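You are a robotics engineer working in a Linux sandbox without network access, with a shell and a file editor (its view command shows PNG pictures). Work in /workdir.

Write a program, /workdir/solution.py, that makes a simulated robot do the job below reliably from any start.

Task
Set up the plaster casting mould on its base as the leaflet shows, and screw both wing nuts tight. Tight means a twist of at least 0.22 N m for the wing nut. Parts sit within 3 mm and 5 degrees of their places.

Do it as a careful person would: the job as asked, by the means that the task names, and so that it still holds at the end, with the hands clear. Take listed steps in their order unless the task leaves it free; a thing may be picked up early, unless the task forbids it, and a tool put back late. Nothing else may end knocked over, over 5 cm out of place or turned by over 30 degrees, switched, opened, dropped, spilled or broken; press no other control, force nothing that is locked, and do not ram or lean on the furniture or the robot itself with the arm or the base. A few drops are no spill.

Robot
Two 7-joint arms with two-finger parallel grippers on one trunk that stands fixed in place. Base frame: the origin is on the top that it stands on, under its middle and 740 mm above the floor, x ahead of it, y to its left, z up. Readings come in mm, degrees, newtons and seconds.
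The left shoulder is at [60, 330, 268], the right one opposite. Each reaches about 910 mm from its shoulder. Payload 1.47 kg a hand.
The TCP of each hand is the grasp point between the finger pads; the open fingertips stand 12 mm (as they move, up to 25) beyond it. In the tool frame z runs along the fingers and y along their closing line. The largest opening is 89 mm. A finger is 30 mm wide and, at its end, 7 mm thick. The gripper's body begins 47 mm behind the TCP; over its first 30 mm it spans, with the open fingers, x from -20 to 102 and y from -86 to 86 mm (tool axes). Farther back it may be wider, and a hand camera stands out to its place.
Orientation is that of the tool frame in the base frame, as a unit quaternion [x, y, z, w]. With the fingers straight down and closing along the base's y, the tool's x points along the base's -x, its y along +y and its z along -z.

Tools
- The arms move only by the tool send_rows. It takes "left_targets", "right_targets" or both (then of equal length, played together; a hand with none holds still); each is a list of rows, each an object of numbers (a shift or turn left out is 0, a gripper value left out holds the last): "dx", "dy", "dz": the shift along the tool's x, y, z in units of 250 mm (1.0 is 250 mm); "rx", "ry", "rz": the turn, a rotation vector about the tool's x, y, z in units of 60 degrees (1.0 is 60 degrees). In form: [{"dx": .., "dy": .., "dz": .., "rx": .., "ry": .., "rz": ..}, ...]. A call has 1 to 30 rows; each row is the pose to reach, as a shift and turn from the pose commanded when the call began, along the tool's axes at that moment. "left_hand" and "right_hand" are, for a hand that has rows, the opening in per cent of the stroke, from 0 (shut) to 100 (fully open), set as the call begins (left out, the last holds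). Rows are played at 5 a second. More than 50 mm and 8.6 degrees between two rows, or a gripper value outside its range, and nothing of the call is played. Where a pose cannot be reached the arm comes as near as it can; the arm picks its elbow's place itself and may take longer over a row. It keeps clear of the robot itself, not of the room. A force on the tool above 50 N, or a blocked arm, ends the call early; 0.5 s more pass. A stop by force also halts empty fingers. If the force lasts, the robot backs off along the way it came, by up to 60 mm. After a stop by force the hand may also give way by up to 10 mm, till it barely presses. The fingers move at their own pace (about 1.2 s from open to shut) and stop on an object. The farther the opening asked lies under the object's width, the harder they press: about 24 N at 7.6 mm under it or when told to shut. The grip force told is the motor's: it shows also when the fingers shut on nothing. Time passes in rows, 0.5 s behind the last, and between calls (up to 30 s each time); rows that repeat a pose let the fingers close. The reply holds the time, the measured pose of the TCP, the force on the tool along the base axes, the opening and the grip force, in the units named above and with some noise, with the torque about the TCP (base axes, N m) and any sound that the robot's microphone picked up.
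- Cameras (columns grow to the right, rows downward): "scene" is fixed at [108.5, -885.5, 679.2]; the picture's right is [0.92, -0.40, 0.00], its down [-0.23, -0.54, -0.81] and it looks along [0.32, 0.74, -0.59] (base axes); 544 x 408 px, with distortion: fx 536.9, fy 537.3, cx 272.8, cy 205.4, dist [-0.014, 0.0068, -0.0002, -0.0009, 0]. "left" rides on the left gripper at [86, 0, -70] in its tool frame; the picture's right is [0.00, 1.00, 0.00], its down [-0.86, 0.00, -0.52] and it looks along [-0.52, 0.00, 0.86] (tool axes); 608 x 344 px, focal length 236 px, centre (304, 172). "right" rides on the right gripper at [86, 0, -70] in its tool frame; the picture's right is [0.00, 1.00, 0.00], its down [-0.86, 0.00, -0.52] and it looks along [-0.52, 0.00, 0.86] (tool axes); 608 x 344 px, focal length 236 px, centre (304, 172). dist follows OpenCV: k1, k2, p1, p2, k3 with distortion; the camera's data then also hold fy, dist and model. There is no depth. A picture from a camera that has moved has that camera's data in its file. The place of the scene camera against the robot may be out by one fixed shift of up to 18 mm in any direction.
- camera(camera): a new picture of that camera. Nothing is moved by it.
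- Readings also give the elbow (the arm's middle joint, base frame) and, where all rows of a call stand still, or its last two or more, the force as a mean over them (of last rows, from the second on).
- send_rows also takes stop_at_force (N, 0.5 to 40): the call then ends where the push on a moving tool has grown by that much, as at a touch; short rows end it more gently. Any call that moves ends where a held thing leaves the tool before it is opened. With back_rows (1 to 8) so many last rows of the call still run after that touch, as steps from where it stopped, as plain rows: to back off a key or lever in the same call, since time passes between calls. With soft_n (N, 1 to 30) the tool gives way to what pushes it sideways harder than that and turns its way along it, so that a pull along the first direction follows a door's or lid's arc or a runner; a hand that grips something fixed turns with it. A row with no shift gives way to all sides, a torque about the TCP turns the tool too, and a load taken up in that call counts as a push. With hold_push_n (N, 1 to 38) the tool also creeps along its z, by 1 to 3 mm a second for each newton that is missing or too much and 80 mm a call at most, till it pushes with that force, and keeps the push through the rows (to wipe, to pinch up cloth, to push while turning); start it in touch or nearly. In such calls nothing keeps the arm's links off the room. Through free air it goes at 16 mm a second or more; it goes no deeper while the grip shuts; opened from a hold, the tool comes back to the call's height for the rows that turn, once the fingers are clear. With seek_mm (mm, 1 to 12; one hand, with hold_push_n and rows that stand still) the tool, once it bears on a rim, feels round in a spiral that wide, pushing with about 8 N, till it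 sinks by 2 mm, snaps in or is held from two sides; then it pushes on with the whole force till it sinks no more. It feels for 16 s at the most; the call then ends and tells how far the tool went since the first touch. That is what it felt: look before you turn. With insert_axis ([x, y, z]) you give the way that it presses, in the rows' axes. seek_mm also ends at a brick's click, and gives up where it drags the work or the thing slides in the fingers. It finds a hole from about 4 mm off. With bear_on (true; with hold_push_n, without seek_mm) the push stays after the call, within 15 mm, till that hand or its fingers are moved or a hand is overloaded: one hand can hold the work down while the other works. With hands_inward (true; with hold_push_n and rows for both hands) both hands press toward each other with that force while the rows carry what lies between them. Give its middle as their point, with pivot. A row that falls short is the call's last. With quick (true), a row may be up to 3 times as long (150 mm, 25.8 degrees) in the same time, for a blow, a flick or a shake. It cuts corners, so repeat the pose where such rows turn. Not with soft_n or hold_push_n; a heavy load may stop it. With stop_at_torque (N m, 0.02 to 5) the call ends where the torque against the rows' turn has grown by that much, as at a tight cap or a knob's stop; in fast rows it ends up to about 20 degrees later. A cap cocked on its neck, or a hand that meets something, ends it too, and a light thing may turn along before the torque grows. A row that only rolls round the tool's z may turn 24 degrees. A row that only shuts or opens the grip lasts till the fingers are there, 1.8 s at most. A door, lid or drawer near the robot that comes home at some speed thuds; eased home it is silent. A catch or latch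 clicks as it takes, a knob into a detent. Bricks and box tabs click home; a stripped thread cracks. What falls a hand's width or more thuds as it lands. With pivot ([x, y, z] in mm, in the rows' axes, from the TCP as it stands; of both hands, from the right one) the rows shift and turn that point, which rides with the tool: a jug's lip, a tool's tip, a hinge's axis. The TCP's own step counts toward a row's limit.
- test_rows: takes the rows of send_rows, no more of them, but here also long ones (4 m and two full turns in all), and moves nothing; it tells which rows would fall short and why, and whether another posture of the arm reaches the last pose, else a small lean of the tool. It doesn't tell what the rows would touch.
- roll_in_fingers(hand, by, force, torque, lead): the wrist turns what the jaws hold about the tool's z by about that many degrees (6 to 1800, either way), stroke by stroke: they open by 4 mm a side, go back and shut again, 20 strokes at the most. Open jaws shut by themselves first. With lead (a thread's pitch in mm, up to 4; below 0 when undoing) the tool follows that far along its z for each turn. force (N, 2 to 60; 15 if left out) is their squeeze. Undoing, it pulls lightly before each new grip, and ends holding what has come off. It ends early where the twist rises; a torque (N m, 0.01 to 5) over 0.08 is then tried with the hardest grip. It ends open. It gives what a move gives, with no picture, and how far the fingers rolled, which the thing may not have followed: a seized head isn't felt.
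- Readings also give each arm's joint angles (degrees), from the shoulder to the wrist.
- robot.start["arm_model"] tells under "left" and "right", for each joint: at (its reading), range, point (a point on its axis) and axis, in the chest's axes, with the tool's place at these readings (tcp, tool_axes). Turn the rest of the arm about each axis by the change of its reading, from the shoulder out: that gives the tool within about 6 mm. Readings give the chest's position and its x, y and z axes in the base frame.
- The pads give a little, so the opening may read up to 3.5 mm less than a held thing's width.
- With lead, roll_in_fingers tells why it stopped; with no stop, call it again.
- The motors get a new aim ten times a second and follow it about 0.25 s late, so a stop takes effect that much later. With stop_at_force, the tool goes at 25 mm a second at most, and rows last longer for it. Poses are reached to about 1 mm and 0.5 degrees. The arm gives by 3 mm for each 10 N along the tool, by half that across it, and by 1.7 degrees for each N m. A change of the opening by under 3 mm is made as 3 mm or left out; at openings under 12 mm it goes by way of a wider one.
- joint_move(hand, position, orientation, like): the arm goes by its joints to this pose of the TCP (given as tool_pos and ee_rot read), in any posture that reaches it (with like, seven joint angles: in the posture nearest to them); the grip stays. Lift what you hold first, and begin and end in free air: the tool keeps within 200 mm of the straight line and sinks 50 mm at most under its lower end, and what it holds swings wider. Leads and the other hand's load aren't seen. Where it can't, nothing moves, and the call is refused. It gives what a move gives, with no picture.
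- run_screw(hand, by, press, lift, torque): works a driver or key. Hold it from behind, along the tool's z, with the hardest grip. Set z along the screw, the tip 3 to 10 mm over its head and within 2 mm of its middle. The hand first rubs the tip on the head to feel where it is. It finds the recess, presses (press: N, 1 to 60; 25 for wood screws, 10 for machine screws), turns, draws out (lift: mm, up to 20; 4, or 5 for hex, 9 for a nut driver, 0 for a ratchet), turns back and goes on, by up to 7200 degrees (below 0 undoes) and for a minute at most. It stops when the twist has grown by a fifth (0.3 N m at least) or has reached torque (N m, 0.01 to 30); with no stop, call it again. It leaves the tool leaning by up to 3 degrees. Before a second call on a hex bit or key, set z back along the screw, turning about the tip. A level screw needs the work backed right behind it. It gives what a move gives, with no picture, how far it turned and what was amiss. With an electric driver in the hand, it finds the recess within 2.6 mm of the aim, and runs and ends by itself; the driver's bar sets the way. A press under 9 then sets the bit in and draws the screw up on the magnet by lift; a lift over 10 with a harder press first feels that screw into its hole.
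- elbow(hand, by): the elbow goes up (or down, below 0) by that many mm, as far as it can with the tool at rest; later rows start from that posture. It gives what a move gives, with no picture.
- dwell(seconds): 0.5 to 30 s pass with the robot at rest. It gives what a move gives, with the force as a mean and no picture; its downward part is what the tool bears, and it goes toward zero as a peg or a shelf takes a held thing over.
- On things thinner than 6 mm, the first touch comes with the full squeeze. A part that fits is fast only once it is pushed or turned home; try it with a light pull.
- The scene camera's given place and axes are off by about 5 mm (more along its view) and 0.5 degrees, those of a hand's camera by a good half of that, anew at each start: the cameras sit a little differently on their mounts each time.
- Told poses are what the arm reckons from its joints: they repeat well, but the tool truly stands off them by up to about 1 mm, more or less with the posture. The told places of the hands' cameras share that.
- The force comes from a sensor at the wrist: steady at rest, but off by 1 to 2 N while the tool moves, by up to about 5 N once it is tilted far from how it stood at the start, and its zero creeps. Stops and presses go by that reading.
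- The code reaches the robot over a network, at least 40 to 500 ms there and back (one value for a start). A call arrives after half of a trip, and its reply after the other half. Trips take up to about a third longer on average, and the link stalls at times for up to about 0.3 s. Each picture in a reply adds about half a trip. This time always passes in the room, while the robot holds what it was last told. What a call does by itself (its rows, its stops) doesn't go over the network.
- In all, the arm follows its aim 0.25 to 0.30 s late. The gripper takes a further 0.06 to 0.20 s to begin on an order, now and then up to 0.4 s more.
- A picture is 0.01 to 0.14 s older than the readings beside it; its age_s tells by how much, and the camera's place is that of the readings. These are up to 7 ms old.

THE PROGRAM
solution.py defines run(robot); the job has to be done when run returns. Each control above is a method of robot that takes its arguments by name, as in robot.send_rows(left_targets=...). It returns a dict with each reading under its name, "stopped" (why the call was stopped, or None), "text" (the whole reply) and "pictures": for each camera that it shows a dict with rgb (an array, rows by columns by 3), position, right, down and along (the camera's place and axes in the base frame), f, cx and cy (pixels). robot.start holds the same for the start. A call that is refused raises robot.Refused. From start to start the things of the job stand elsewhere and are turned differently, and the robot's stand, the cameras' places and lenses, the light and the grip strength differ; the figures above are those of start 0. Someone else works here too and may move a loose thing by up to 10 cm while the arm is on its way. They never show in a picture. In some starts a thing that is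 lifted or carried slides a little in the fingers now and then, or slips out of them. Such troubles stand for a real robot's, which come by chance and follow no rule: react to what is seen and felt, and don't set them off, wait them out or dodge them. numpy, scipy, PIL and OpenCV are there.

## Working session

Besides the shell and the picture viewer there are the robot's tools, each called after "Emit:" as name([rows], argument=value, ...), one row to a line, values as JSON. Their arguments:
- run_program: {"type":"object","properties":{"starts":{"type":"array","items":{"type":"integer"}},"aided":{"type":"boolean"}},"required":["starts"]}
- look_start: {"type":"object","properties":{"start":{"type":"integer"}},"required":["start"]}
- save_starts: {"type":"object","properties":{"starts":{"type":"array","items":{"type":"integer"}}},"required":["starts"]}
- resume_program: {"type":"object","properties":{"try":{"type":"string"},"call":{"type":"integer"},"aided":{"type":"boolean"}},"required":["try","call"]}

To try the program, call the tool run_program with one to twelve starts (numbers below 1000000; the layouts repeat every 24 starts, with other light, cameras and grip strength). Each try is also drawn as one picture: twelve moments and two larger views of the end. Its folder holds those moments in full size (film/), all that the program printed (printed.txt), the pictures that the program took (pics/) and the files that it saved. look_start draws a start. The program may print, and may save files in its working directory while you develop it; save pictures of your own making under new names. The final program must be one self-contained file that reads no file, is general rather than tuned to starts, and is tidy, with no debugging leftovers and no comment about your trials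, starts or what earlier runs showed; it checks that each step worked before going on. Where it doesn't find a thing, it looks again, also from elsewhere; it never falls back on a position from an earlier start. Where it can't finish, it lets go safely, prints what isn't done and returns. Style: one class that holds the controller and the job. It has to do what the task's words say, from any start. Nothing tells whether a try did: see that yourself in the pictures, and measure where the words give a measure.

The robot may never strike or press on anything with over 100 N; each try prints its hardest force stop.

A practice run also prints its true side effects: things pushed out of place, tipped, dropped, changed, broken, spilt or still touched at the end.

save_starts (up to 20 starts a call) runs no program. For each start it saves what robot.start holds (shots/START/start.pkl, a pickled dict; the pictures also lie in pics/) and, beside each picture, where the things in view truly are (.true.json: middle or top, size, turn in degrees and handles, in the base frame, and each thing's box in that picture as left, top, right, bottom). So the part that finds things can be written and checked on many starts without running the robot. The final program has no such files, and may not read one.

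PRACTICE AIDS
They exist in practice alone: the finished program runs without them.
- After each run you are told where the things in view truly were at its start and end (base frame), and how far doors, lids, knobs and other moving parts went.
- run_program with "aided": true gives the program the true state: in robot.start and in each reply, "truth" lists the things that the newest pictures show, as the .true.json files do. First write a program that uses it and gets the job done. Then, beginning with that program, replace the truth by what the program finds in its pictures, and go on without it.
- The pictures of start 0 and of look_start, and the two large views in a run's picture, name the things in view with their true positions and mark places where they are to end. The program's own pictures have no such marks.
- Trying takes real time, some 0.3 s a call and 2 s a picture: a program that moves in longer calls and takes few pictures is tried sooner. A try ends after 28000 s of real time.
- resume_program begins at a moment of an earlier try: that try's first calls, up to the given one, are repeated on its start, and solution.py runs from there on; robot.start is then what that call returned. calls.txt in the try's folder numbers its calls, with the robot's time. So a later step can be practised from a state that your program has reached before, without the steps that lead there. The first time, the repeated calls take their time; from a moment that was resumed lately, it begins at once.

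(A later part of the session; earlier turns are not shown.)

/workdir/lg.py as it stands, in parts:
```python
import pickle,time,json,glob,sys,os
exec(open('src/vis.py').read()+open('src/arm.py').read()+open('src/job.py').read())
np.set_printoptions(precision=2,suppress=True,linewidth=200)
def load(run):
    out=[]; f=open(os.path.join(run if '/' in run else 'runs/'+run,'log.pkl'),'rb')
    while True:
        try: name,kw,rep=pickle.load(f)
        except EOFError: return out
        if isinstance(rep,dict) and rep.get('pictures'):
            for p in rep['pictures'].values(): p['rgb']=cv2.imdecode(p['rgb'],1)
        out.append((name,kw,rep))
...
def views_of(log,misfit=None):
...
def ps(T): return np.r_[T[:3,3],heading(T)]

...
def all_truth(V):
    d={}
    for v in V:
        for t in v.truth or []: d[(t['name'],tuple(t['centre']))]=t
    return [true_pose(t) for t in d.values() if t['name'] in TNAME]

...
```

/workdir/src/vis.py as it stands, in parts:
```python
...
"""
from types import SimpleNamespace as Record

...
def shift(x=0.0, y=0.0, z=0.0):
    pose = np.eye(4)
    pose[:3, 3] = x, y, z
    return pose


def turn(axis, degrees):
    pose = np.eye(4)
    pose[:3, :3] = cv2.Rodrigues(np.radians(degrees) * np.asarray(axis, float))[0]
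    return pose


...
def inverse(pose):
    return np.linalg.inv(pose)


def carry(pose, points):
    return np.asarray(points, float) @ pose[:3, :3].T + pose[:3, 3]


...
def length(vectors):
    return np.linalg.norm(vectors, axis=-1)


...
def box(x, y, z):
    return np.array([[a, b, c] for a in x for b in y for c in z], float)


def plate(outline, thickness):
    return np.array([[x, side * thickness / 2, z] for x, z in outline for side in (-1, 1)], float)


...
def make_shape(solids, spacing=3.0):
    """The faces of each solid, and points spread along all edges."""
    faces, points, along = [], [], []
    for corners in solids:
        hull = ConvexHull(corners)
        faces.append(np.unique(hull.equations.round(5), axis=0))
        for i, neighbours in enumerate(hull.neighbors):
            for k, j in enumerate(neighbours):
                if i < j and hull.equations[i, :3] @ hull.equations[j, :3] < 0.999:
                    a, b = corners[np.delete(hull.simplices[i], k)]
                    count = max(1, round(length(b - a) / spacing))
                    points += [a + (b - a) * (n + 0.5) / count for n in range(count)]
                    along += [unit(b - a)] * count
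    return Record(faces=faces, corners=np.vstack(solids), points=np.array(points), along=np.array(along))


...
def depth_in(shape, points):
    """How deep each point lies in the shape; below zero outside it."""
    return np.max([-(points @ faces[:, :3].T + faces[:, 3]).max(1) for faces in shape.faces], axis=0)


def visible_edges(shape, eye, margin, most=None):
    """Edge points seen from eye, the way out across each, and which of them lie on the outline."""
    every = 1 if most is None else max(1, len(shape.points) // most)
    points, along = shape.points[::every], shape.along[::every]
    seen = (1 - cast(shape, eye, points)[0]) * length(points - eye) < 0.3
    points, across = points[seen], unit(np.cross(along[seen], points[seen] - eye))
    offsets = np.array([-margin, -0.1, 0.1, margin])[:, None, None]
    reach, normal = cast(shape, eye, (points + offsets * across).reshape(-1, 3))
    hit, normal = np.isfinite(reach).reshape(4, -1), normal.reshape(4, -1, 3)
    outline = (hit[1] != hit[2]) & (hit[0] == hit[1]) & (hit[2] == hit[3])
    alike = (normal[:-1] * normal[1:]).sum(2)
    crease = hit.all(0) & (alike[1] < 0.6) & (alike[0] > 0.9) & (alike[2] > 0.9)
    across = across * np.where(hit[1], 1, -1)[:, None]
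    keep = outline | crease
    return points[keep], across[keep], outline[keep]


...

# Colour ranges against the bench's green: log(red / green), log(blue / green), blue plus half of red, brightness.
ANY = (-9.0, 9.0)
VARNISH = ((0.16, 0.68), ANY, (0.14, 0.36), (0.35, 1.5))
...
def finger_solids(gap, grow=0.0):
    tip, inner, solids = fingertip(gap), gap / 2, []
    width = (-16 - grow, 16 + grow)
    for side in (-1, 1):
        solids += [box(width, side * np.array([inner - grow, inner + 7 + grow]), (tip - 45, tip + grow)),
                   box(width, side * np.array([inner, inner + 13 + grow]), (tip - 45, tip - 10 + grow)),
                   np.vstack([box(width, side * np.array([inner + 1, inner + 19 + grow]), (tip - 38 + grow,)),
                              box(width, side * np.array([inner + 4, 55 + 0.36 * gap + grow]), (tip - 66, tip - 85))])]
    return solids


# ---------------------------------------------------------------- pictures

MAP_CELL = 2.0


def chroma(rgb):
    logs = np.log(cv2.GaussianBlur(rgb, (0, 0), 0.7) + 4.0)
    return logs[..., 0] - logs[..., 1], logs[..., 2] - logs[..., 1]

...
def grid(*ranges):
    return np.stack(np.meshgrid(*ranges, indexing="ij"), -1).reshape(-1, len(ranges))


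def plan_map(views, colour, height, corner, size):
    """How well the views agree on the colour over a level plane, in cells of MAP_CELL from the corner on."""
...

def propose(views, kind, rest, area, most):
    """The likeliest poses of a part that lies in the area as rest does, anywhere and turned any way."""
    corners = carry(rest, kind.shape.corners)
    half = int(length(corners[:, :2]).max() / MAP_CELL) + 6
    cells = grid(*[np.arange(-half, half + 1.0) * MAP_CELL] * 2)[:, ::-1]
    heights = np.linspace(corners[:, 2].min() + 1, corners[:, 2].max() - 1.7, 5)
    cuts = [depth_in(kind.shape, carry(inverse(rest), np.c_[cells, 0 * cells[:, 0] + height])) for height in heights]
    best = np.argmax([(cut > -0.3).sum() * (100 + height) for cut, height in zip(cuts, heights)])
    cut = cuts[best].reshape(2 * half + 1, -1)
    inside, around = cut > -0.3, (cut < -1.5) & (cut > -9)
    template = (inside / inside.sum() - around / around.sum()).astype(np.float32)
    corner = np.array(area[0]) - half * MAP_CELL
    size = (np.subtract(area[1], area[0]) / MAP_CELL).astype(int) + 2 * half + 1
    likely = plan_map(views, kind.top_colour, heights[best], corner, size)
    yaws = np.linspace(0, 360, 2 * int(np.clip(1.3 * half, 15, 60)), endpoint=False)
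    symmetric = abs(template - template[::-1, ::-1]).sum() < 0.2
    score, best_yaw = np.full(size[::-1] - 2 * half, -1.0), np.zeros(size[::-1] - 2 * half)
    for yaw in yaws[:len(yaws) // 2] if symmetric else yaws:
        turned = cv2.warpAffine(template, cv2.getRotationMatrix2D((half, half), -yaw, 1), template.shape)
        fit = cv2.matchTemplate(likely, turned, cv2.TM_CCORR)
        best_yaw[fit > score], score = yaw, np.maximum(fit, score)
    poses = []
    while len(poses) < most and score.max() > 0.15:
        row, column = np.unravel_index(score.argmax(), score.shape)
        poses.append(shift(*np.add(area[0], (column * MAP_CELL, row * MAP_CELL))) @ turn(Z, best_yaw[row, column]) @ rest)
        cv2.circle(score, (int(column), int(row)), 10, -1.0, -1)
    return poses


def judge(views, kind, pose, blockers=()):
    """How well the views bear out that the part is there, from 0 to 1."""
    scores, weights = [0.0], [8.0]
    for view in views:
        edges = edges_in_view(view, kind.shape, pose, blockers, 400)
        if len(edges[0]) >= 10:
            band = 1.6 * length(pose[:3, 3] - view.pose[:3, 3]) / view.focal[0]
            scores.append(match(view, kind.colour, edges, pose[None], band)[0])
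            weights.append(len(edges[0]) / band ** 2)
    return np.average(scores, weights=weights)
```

View /workdir/v/a.png

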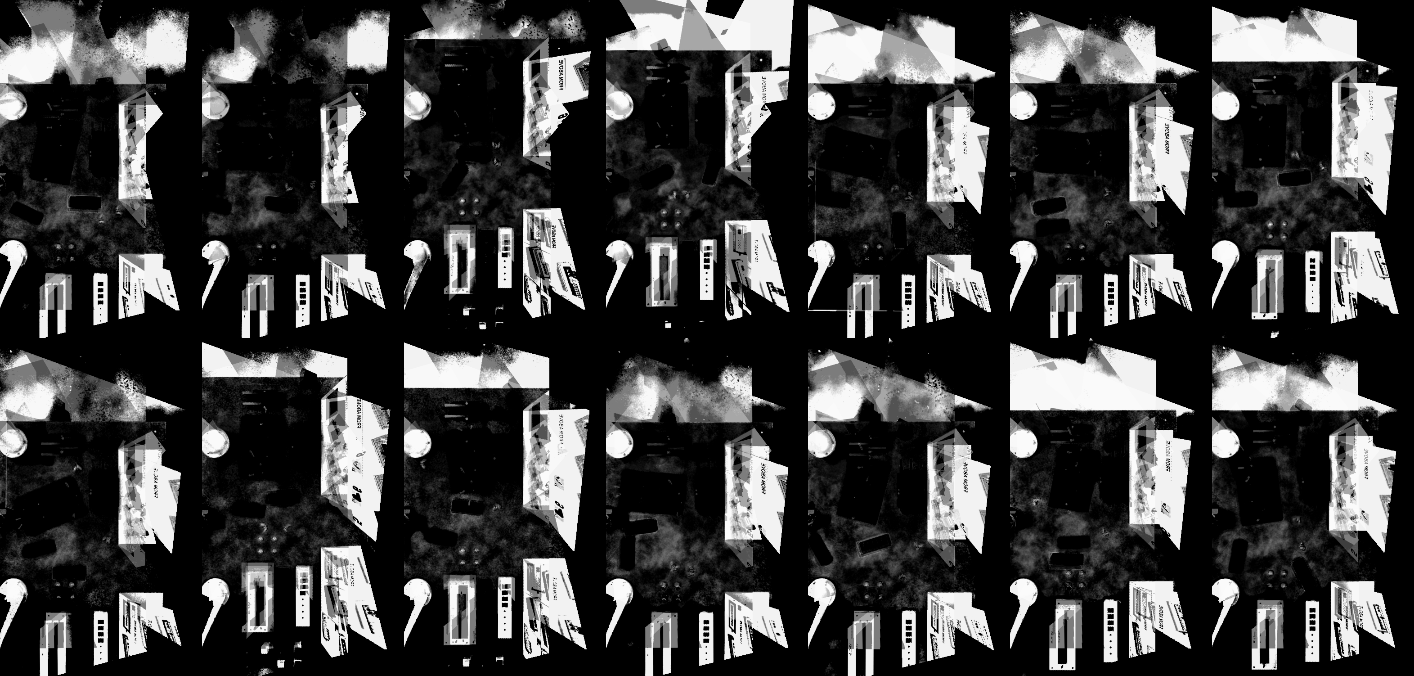

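```bash
cd /workdir; python - <<'E'
s=open('src/vis.py').read()
# cores for overlap tests
s=s.replace('''    """The faces of each solid, and points spread along all edges."""
    faces, points, along = [], [], []
    for corners in solids:
        hull = ConvexHull(corners)
''','''    """The faces of each solid, points spread along all edges, and points well inside."""
    faces, points, along, core = [], [], [], []
    for corners in solids:
        hull, first = ConvexHull(corners), len(points)
''')
s=s.replace('''    return Record(faces=faces, corners=np.vstack(solids), points=np.array(points), along=np.array(along))
''','''        core += [(point + corners.mean(0)) / 2 for point in points[first::3]]
    corners = np.vstack(solids)
    middle = (corners.min(0) + corners.max(0)) / 2
    return Record(faces=faces, corners=corners, points=np.array(points), along=np.array(along), core=np.array(core),
                  middle=middle, radius=length(corners - middle).max())
''')
s=s.replace('''def visible_edges(''','''def clearance(shape, pose, others, most=25.0, by="points"):
    """The least room between the shape and the others, up to most; by "core" it tells how deeply they overlap."""
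    for other, place in others:
        relative = inverse(pose) @ place
        if length(carry(relative, other.middle) - shape.middle) < shape.radius + other.radius + most:
            for solid, points in ((shape, carry(relative, getattr(other, by))),
                                  (other, carry(inverse(relative), getattr(shape, by)))):
                near = ((points > solid.corners.min(0) - most) & (points < solid.corners.max(0) + most)).all(1)
                if near.any():
                    most = min(most, -depth_in(solid, points[near]).max())
                if most < -2:
                    return most
    return most


def visible_edges(''')
s=s.replace('''
# Colour ranges against''','''RACK = make_shape([box((-62, 62), (5.5 * side, 20 * side), (0, 22)) for side in (-1, 1)], 8.0)
LEAFLET = make_shape([plate([(0, 0), (193, 0), (150, 265)], 430)], 10.0)

# Colour ranges against''')
s=s.replace('''    return solids


# ---------------------------------------------------------------- pictures''','''    return solids


@lru_cache
def hand_shape(gap):
    body = [box((-38, 38), (-56, 56), (-130, -45)), box((-62, 102), (-24, 24), (-130, -66)),
            box((-55, 55), (-55, 55), (-280, -130))]
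    return make_shape(finger_solids(gap) + body, 5.0)


# ---------------------------------------------------------------- pictures''')
s=s.replace("from types import","from functools import lru_cache\nfrom types import")
a=s.index('def propose('); b=s.index('def judge(')
s=s[:a]+'''def template_cells(radius):
    """The places in the plan of a square template's cells."""
    half = int(radius / MAP_CELL)
    return grid(*[np.arange(-half, half + 1.0) * MAP_CELL] * 2)[:, ::-1].reshape(2 * half + 1, -1, 2)


def best_fits(plan, template, yaws, area, most, apart):
    """The level poses in the area at which the template fits best; plan(corner, size) gives the map."""
    half = len(template) // 2
    size = (np.subtract(area[1], area[0]) / MAP_CELL).astype(int) + 2 * half + 1
    likely = plan(np.array(area[0]) - half * MAP_CELL, size)
    score, best_yaw = np.full(size[::-1] - 2 * half, -1.0), np.zeros(size[::-1] - 2 * half)
    for yaw in yaws:
        turned = cv2.warpAffine(np.float32(template), cv2.getRotationMatrix2D((half, half), -yaw, 1), template.shape)
        fit = cv2.matchTemplate(likely, turned, cv2.TM_CCORR)
        best_yaw[fit > score], score = yaw, np.maximum(fit, score)
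    poses = []
    while len(poses) < most and score.max() > 0.15:
        row, column = np.unravel_index(score.argmax(), score.shape)
        poses.append(shift(*np.add(area[0], (column * MAP_CELL, row * MAP_CELL))) @ turn(Z, best_yaw[row, column]))
        cv2.circle(score, (int(column), int(row)), int(apart / MAP_CELL), -1.0, -1)
    return poses


def propose(views, kind, rest, area, most):
    """The likeliest poses of a part that lies in the area as rest does, anywhere and turned any way."""
    rest = shift(*-carry(rest, kind.shape.middle)[:2]) @ rest
    corners = carry(rest, kind.shape.corners)
    cells = template_cells(length(corners[:, :2]).max() + 12)
    heights = np.linspace(corners[:, 2].min() + 1, corners[:, 2].max() - 1.7, 5)
    cuts = [depth_in(kind.shape, carry(inverse(rest), np.insert(cells.reshape(-1, 2), 2, height, 1))) for height in heights]
    best = np.argmax([(cut > -0.3).sum() * (100 + height) for cut, height in zip(cuts, heights)])
    cut = cuts[best].reshape(len(cells), -1)
    inside, around = cut > -0.3, (cut < -1.5) & (cut > -9)
    symmetric = depth_in(kind.shape, carry(inverse(rest) @ turn(Z, 180), corners)).min() > -1
    yaws = np.linspace(0, 360, 2 * int(np.clip(0.65 * len(cells), 15, 60)), endpoint=False)
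    places = best_fits(partial(plan_map, views, kind.top_colour, heights[best]), inside / inside.sum() - around / around.sum(),
                       yaws[:len(yaws) // 2] if symmetric else yaws, area, most, 20)
    return [place @ turn(Z, flip) @ rest for place in places for flip in ((0,) if symmetric else (0, 180))]


def find_leaflets(views):
    """The leaflets lean back from a straight foot, white against the bench, at the far side of the work."""
    def plan(corner, size):
        return plan_map(views, "white", 0, corner, size) - plan_map(views, "bench", 0, corner, size)
    x, y = template_cells(214).transpose(2, 0, 1)
    strip = (abs(x) < 13) & (abs(y) < 210)
    return best_fits(plan, strip * (np.sign(x) + 0.5) / strip.sum() / 2, range(-20, 21, 2), ((380, -560), (680, 640)), 2, 400)


'''+s[b:]
s=s.replace("import lru_cache","import lru_cache, partial")
open('src/vis.py','w').write(s)
E
cat > t8.py <<'E'
from lg import *
for run in sorted(glob.glob('runs/01[45]_*')):
    job,V=views_of(load(run)); T=all_truth(V); t0=time.time()
    print(run,[ps(p) for p in find_leaflets(V[:6])],[ps(t@shift(0,-96.5)) for n,t in T if n=='leaflet'],round(time.time()-t0,2))
E
python t8.py; python t4.py 3 clamp nut pink
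```

```text
runs/014_start0 [array([ 534., -128.,    0.,    0.]), array([534., 540.,   0.,   0.])] [array([ 526.5, -126. ,    0. ,  -90. ])] 0.13
runs/014_start15 [array([ 534., -108.,    0.,    0.]), array([530., 540.,   0.,   0.])] [array([ 526.51, -106.32,    0.  ,  -91.  ])] 0.12
runs/014_start17 [array([ 530., -318.,    0.,    0.]), array([528., 352.,   0.,   0.])] [array([ 527.5, -315. ,    0. ,  -90. ])] 0.11
runs/014_start8 [array([ 536., -266.,    0.,    0.]), array([532., 394.,   0.,   0.])] [array([ 527.5, -265. ,    0. ,  -90. ])] 0.11
runs/015_start25 [array([ 528., -114.,    0.,    0.]), array([526., 538.,   0.,   0.])] [array([ 527.5, -115. ,    0. ,  -90. ])] 0.12
runs/015_start27 [array([ 534., -118.,    0.,    0.]), array([534., 536.,   0.,   0.])] [array([ 527.5, -115. ,    0. ,  -90. ])] 0.12
runs/015_start29 [array([ 536., -226.,    0.,    0.]), array([530., 436.,   0.,   0.])] [array([ 530.5, -222. ,    0. ,  -90. ])] 0.1
runs/015_start30 [array([532., -92.,   0.,   0.]), array([528., 544.,   0.,   0.])] [array([524.5, -95. ,   0. , -90. ])] 0.11
runs/015_start34 [array([528., 346.,   0.,   0.]), array([ 534., -318.,    0.,    0.])] [array([ 527.5, -315. ,    0. ,  -90. ])] 0.09
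runs/015_start38 [array([532., 398.,   0.,   0.]), array([ 534., -268.,    0.,    0.])] [array([ 527.5, -265. ,    0. ,  -90. ])] 0.1
runs/015_start42 [array([ 530., -112.,    0.,    0.]), array([526., 544.,   0.,   0.])] [array([ 527.5, -115. ,    0. ,  -90. ])] 0.11
runs/015_start43 [array([ 532., -118.,    0.,    0.]), array([530., 536.,   0.,   0.])] [array([ 527.5, -115. ,    0. ,  -90. ])] 0.12
runs/015_start44 [array([ 534., -184.,    0.,    0.]), array([532., 490.,   0.,   0.])] [array([ 527.5, -181. ,    0. ,  -90. ])] 0.12
runs/015_start46 [array([524., 490.,   0.,   0.]), array([ 522., -156.,    0.,    0.])] [array([ 518.5, -155. ,    0. ,  -90. ])] 0.11
runs/014_start0
   pink 0.2+0.2s *0/0 j0.83 | 19/0 j0.59 | 23/0 j0.54 | 39/0 j0.50 | 43/0 j0.46
   clamp 0.1+1.1s *1/1 j0.79 | 32/178 j0.50 | 32/178 j0.50 | *1/1 j0.79 | 32/180 j0.51 | *0/0 j0.81 | *0/0 j0.81 | 32/180 j0.51 | 11/175 j0.41 | 19/5 j0.34 | 19/5 j0.34 | 11/175 j0.41 | 17/0 j0.35 | 50/180 j0.28 | 50/180 j0.28 | 17/0 j0.35 | 21/1 j0.34 | 53/179 j0.21 | 53/179 j0.21 | 21/1 j0.34 | 10/180 j0.33 | 22/0 j0.31 | 22/0 j0.31 | 10/180 j0.33
   nut 0.1+0.5s *0/0 j0.66 | 20/177 j0.22 | *1/4 j0.66 | 20/172 j0.22 | 455/5 j0.21 | 436/172 j0.11 | 243/166 j0.22 | 257/16 j0.17 | 209/164 j0.28 | 225/10 j0.22 | 163/163 j0.29 | 175/17 j0.26
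runs/014_start15
   pink 0.2+0.2s *1/0 j0.79 | 20/0 j0.57 | 21/0 j0.55 | 40/0 j0.50 | 41/0 j0.47
   clamp 0.1+1.2s *1/0 j0.75 | 32/180 j0.45 | 32/180 j0.45 | *1/0 j0.75 | *1/3 j0.64 | 31/179 j0.46 | 31/179 j0.46 | *1/3 j0.64 | 7/177 j0.34 | 25/3 j0.26 | 25/3 j0.26 | 7/177 j0.34 | 18/3 j0.33 | 51/175 j0.28 | 51/175 j0.28 | 18/3 j0.33 | 32/99 j0.23 | 2/80 j0.28 | 2/80 j0.28 | 32/99 j0.23 | 20/0 j0.25 | 48/132 j0.24 | 48/132 j0.24 | 20/0 j0.25
   nut 0.1+0.6s *0/2 j0.73 | 21/173 j0.19 | *1/5 j0.66 | 20/167 j0.20 | 255/93 j0.33 | 264/85 j0.25 | 274/159 j0.26 | 289/19 j0.18 | 341/44 j0.43 | 325/134 j0.22 | 311/76 j0.29 | 317/103 j0.22
runs/014_start17
   pink 0.2+0.2s *0/0 j0.78 | 19/0 j0.54 | 22/0 j0.49 | 42/0 j0.46 | 42/0 j0.42
   clamp 0.1+1.0s *0/0 j0.79 | 32/180 j0.50 | 32/180 j0.50 | *0/0 j0.79 | *0/1 j0.76 | 32/179 j0.50 | 32/179 j0.50 | *0/1 j0.76 | 28/88 j0.23 | 2/92 j0.39 | 2/92 j0.39 | 28/88 j0.23 | 31/105 j0.26 | 1/76 j0.35 | 1/76 j0.35 | 31/105 j0.26 | 20/0 j0.33 | 53/180 j0.26 | 53/180 j0.26 | 20/0 j0.33 | 23/1 j0.28 | 57/180 j0.23 | 57/180 j0.23 | 23/1 j0.28
   nut 0.1+0.6s *1/2 j0.72 | 23/172 j0.21 | *1/1 j0.73 | 21/173 j0.16 | 305/75 j0.52 | 310/104 j0.23 | 298/158 j0.50 | 308/26 j0.26 | 425/67 j0.44 | 426/122 j0.28 | 391/160 j0.44 | 404/22 j0.15
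```

```bash
cd /workdir; cat ex3.py; sed -n 1,60p ex4.py
```

```text
def tip(g): return 12+np.sqrt(55**2-(g/2-9)**2)-42
def truth(robot,cam='scene',names=('wing nut','mould base','clamp block')):
    r=robot.camera(camera=cam)
    for t in r['truth']:
        if t['name'] in names: print('   T',t['name'],t['centre'],t['yaw'],t['tilt'],t['foot_top_z'],{k:v for k,v in t.items() if k not in('name','centre','yaw','tilt','foot_top_z','box','size')})
    return r['truth']
def dirv(a): return np.array([np.cos(np.radians(a)),np.sin(np.radians(a)),0])
def show(b,h,tag=''):
    r=b.last; p,R=b.pose(h)
    print(tag,'t',r['t'],p,'yaw %.1f'%np.degrees(np.arctan2(-R[1,0],-R[0,0])),'F',r[h+'_wrist_force'],'T',r[h+'_wrist_torque'],'gap',r[h+'_finger_gap'],r[h+'_gripper_force'],r['stopped'],[l for l in r['text'].split('\n') if not l.startswith(('left_','right_','chest','t:'))])
def run(robot):
    b = Base(robot); h='left'
    p=np.array([412,34,0.]); Y=60
    b.jump(h,p+[0,0,200],down(Y)); b.grip(h,32/0.89)
    b.go(h,p+[0,0,60],down(Y)); b.snap(h,'st_hover'); b.go(h,p+[0,0,2+tip(16)],down(Y),stop_at_force=8); b.grip(h,0); b.snap(h,'st_grip')
    b.go(h,p+[0,0,200],down(Y)); b.grip(h,0)
    S=np.array([238,-119,0])-113*dirv(-95); Y=270
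    b.jump(h,S+[0,0,200],down(Y)); z=88+2+tip(16)
    b.go(h,S+[0,0,z+8],down(Y)); b.snap(h,'st_above'); truth(robot,h)
    b.go(h,S+[0,0,z+3],down(Y)); show(b,h)
    for k in range(10):
        b.last=robot.send_rows(left_targets=[{'dz':0.5/250}]*2); show(b,h,'z0=%.1f'%z)
        if b.last['left_wrist_force'][2]>3: break
    truth(robot,h)
    for k in range(9):
        b.last=robot.send_rows(left_targets=[{'rz':10/60},{'rz':20/60},{'rz':20/60},{'rz':20/60}]); show(b,h)
    truth(robot,h); b.snap(h,'st_on')
    b.last=robot.send_rows(left_targets=[{'dz':-2.5/250}]*3); show(b,h,'pull')
    truth(robot,h)
def run(robot):
    b = Base(robot); h='left'
    S=np.array([247.7,-6.0,0]); z=104.0; Y=-30+0.
    b.grip(h,46/0.89); b.go(h,S+[0,0,z],down(Y))
    def roll(a,n,dz=0,wait=0,**kw):
        b.last=robot.send_rows(left_targets=[{}]*wait+[{'rz':j*a/n/60,'dz':dz*j/n/250} for j in range(1,n+1)],**kw)
    for k in range(14):
        roll(-180,8,wait=2,left_hand=46/0.89); 
        b.last=robot.send_rows(left_targets=[{}],left_hand=0); show(b,h,'grip')
        roll(180,8,0.5,stop_at_torque=0.1); show(b,h,'turn')
        if b.last['stopped']: break
    truth(robot,h,('wing nut','mould base','clamp block'))
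    for k in range(14):
        b.last=robot.send_rows(left_targets=[{'rz':3/60}]*3); show(b,h,'fine')
        if k%3==2: truth(robot,h,('wing nut','mould base','clamp block'))
        if b.last['left_wrist_torque'][2]>0.5: break
    truth(robot,h,('wing nut','mould base','clamp block'))
    b.grip(h,46/0.89); b.last=robot.send_rows(left_targets=[{'dz':-0.2}])
```

```bash
cd /workdir; sed -n 10,60p ex2.py; sed -n 1,200p runs/013*/printed.txt | cut -c1-200 | tail -32
```

```text
    print(robot.start.keys())
    b = Base(robot); h='left'
    for (c,yaw,spot,th) in (((419,33),124,(420,30),60),((484,117),160,(450,130),52)):
        a=dirv(yaw-90); p=np.array([*c,0])+5*a
        Y=yaw+90
        b.jump(h,p+[0,0,200],down(Y)); b.grip(h,52/0.89)
        b.go(h,p+[0,0,50],down(Y)); b.go(h,p+[0,0,2+tip(36)],down(Y),stop_at_force=8); b.grip(h,0); b.snap(h,'n_grip%d'%th)
        b.go(h,p+[0,0,150],down(Y)); b.grip(h,0)
        R=down(150)@Rot.from_euler('y',th,degrees=True).as_matrix()
        print(R.round(2))
        pin=np.array([0,0,tip(36)-6])
        q=np.array([*spot,0.])
        b.jump(h,q+[0,0,150],R)
        b.go(h,q+[0,0,35]-R@pin,R); b.go(h,q+[0,0,14]-R@pin,R,stop_at_force=3); truth(robot,h)
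        b.snap(h,'n_down%d'%th)
        b.grip(h,52/0.89); truth(robot,h)
        b.go(h,q+[0,0,100]-R@pin,R); truth(robot,h)
fine t 334.8 [248.8  -6.6  98.7] yaw 49.5 F [-0.2, -0.4, -0.1] T [0.03, -0.01, 0.1] gap 15.2 27.1 None []
fine t 336.0 [248.8  -6.6  98.7] yaw 46.5 F [-0.6, 2.0, 1.8] T [0.01, -0.05, 0.19] gap 15.2 27.7 None []
fine t 337.2 [248.9  -6.6  98.7] yaw 43.8 F [-0.2, 0.1, 0.3] T [0.01, 0.02, 0.13] gap 15.2 28.1 None []
   T mould base [239.0, -118.0, 44.0] -95.0 0 [0.0, 88.0] {}
   T clamp block [248.0, -21.0, 45.0] -95.0 0 [18.0, 72.0] {}
   T clamp block [231.0, -214.0, 45.0] 85.0 0 [18.0, 72.0] {}
   T wing nut [484.0, 117.0, 8.0] 160.0 90 [0.0, 16.0] {}
   T wing nut [249.0, -6.0, 82.0] -116.0 0 [72.0, 92.0] {}
fine t 338.4 [248.8  -6.5  98.7] yaw 40.9 F [1.0, -0.5, -0.4] T [0.0, 0.15, 0.4] gap 15.2 27.7 None []
fine t 339.6 [248.9  -6.5  98.7] yaw 37.8 F [0.6, -0.2, -0.5] T [-0.12, 0.22, 0.38] gap 15.2 28.0 None []
fine t 340.8 [248.9  -6.5  98.7] yaw 34.8 F [0.4, 0.1, 0.0] T [0.09, -0.07, 0.41] gap 15.6 27.9 None []
   T mould base [239.0, -118.0, 44.0] -95.0 0 [0.0, 88.0] {}
   T clamp block [248.0, -21.0, 45.0] -95.0 0 [18.0, 72.0] {}
   T clamp block [230.0, -214.0, 45.0] 85.0 0 [18.0, 72.0] {}
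   T wing nut [484.0, 117.0, 8.0] 160.0 90 [0.0, 16.0] {}
   T wing nut [249.0, -6.0, 82.0] -124.0 0 [72.0, 92.0] {}
fine t 342.1 [249.   -6.5  98.7] yaw 31.9 F [-0.4, -0.3, 0.6] T [0.05, 0.11, 0.34] gap 15.6 28.3 None []
fine t 343.2 [249.1  -6.5  98.7] yaw 29.1 F [-0.1, 0.0, 0.6] T [-0.05, 0.21, 0.36] gap 15.6 27.7 None []
fine t 344.4 [249.4  -6.3  98.7] yaw 26.1 F [0.7, 0.1, -0.3] T [0.18, -0.18, 0.5] gap 15.6 27.9 None []
   T mould base [239.0, -118.0, 44.0] -95.0 0 [0.0, 88.0] {}
   T clamp block [248.0, -21.0, 45.0] -96.0 0 [18.0, 72.0] {}
   T clamp block [230.0, -214.0, 45.0] 84.0 0 [18.0, 72.0] {}
   T wing nut [484.0, 117.0, 8.0] 160.0 90 [0.0, 16.0] {}
   T wing nut [250.0, -6.0, 82.0] -133.0 0 [72.0, 92.0] {}
fine t 345.7 [249.1  -6.6  98.7] yaw 23.1 F [1.7, 1.1, -0.2] T [0.16, -0.14, 0.5] gap 15.6 27.8 None []
fine t 346.9 [249.3  -6.7  98.7] yaw 20.1 F [0.8, 0.0, -0.2] T [0.22, -0.24, 0.65] gap 15.6 27.3 None []
   T mould base [237.0, -118.0, 44.0] -96.0 0 [0.0, 88.0] {}
   T clamp block [248.0, -21.0, 45.0] -96.0 0 [18.0, 72.0] {}
   T clamp block [228.0, -214.0, 45.0] 84.0 0 [18.0, 72.0] {}
   T wing nut [484.0, 117.0, 8.0] 160.0 90 [0.0, 16.0] {}
   T wing nut [250.0, -6.0, 82.0] -138.0 0 [72.0, 92.0] {}
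grip left 51.68539325842696 45.6 0.1 348.4 [249.0, -6.8, 98.6] [0.1, 0.2, -0.3]
```

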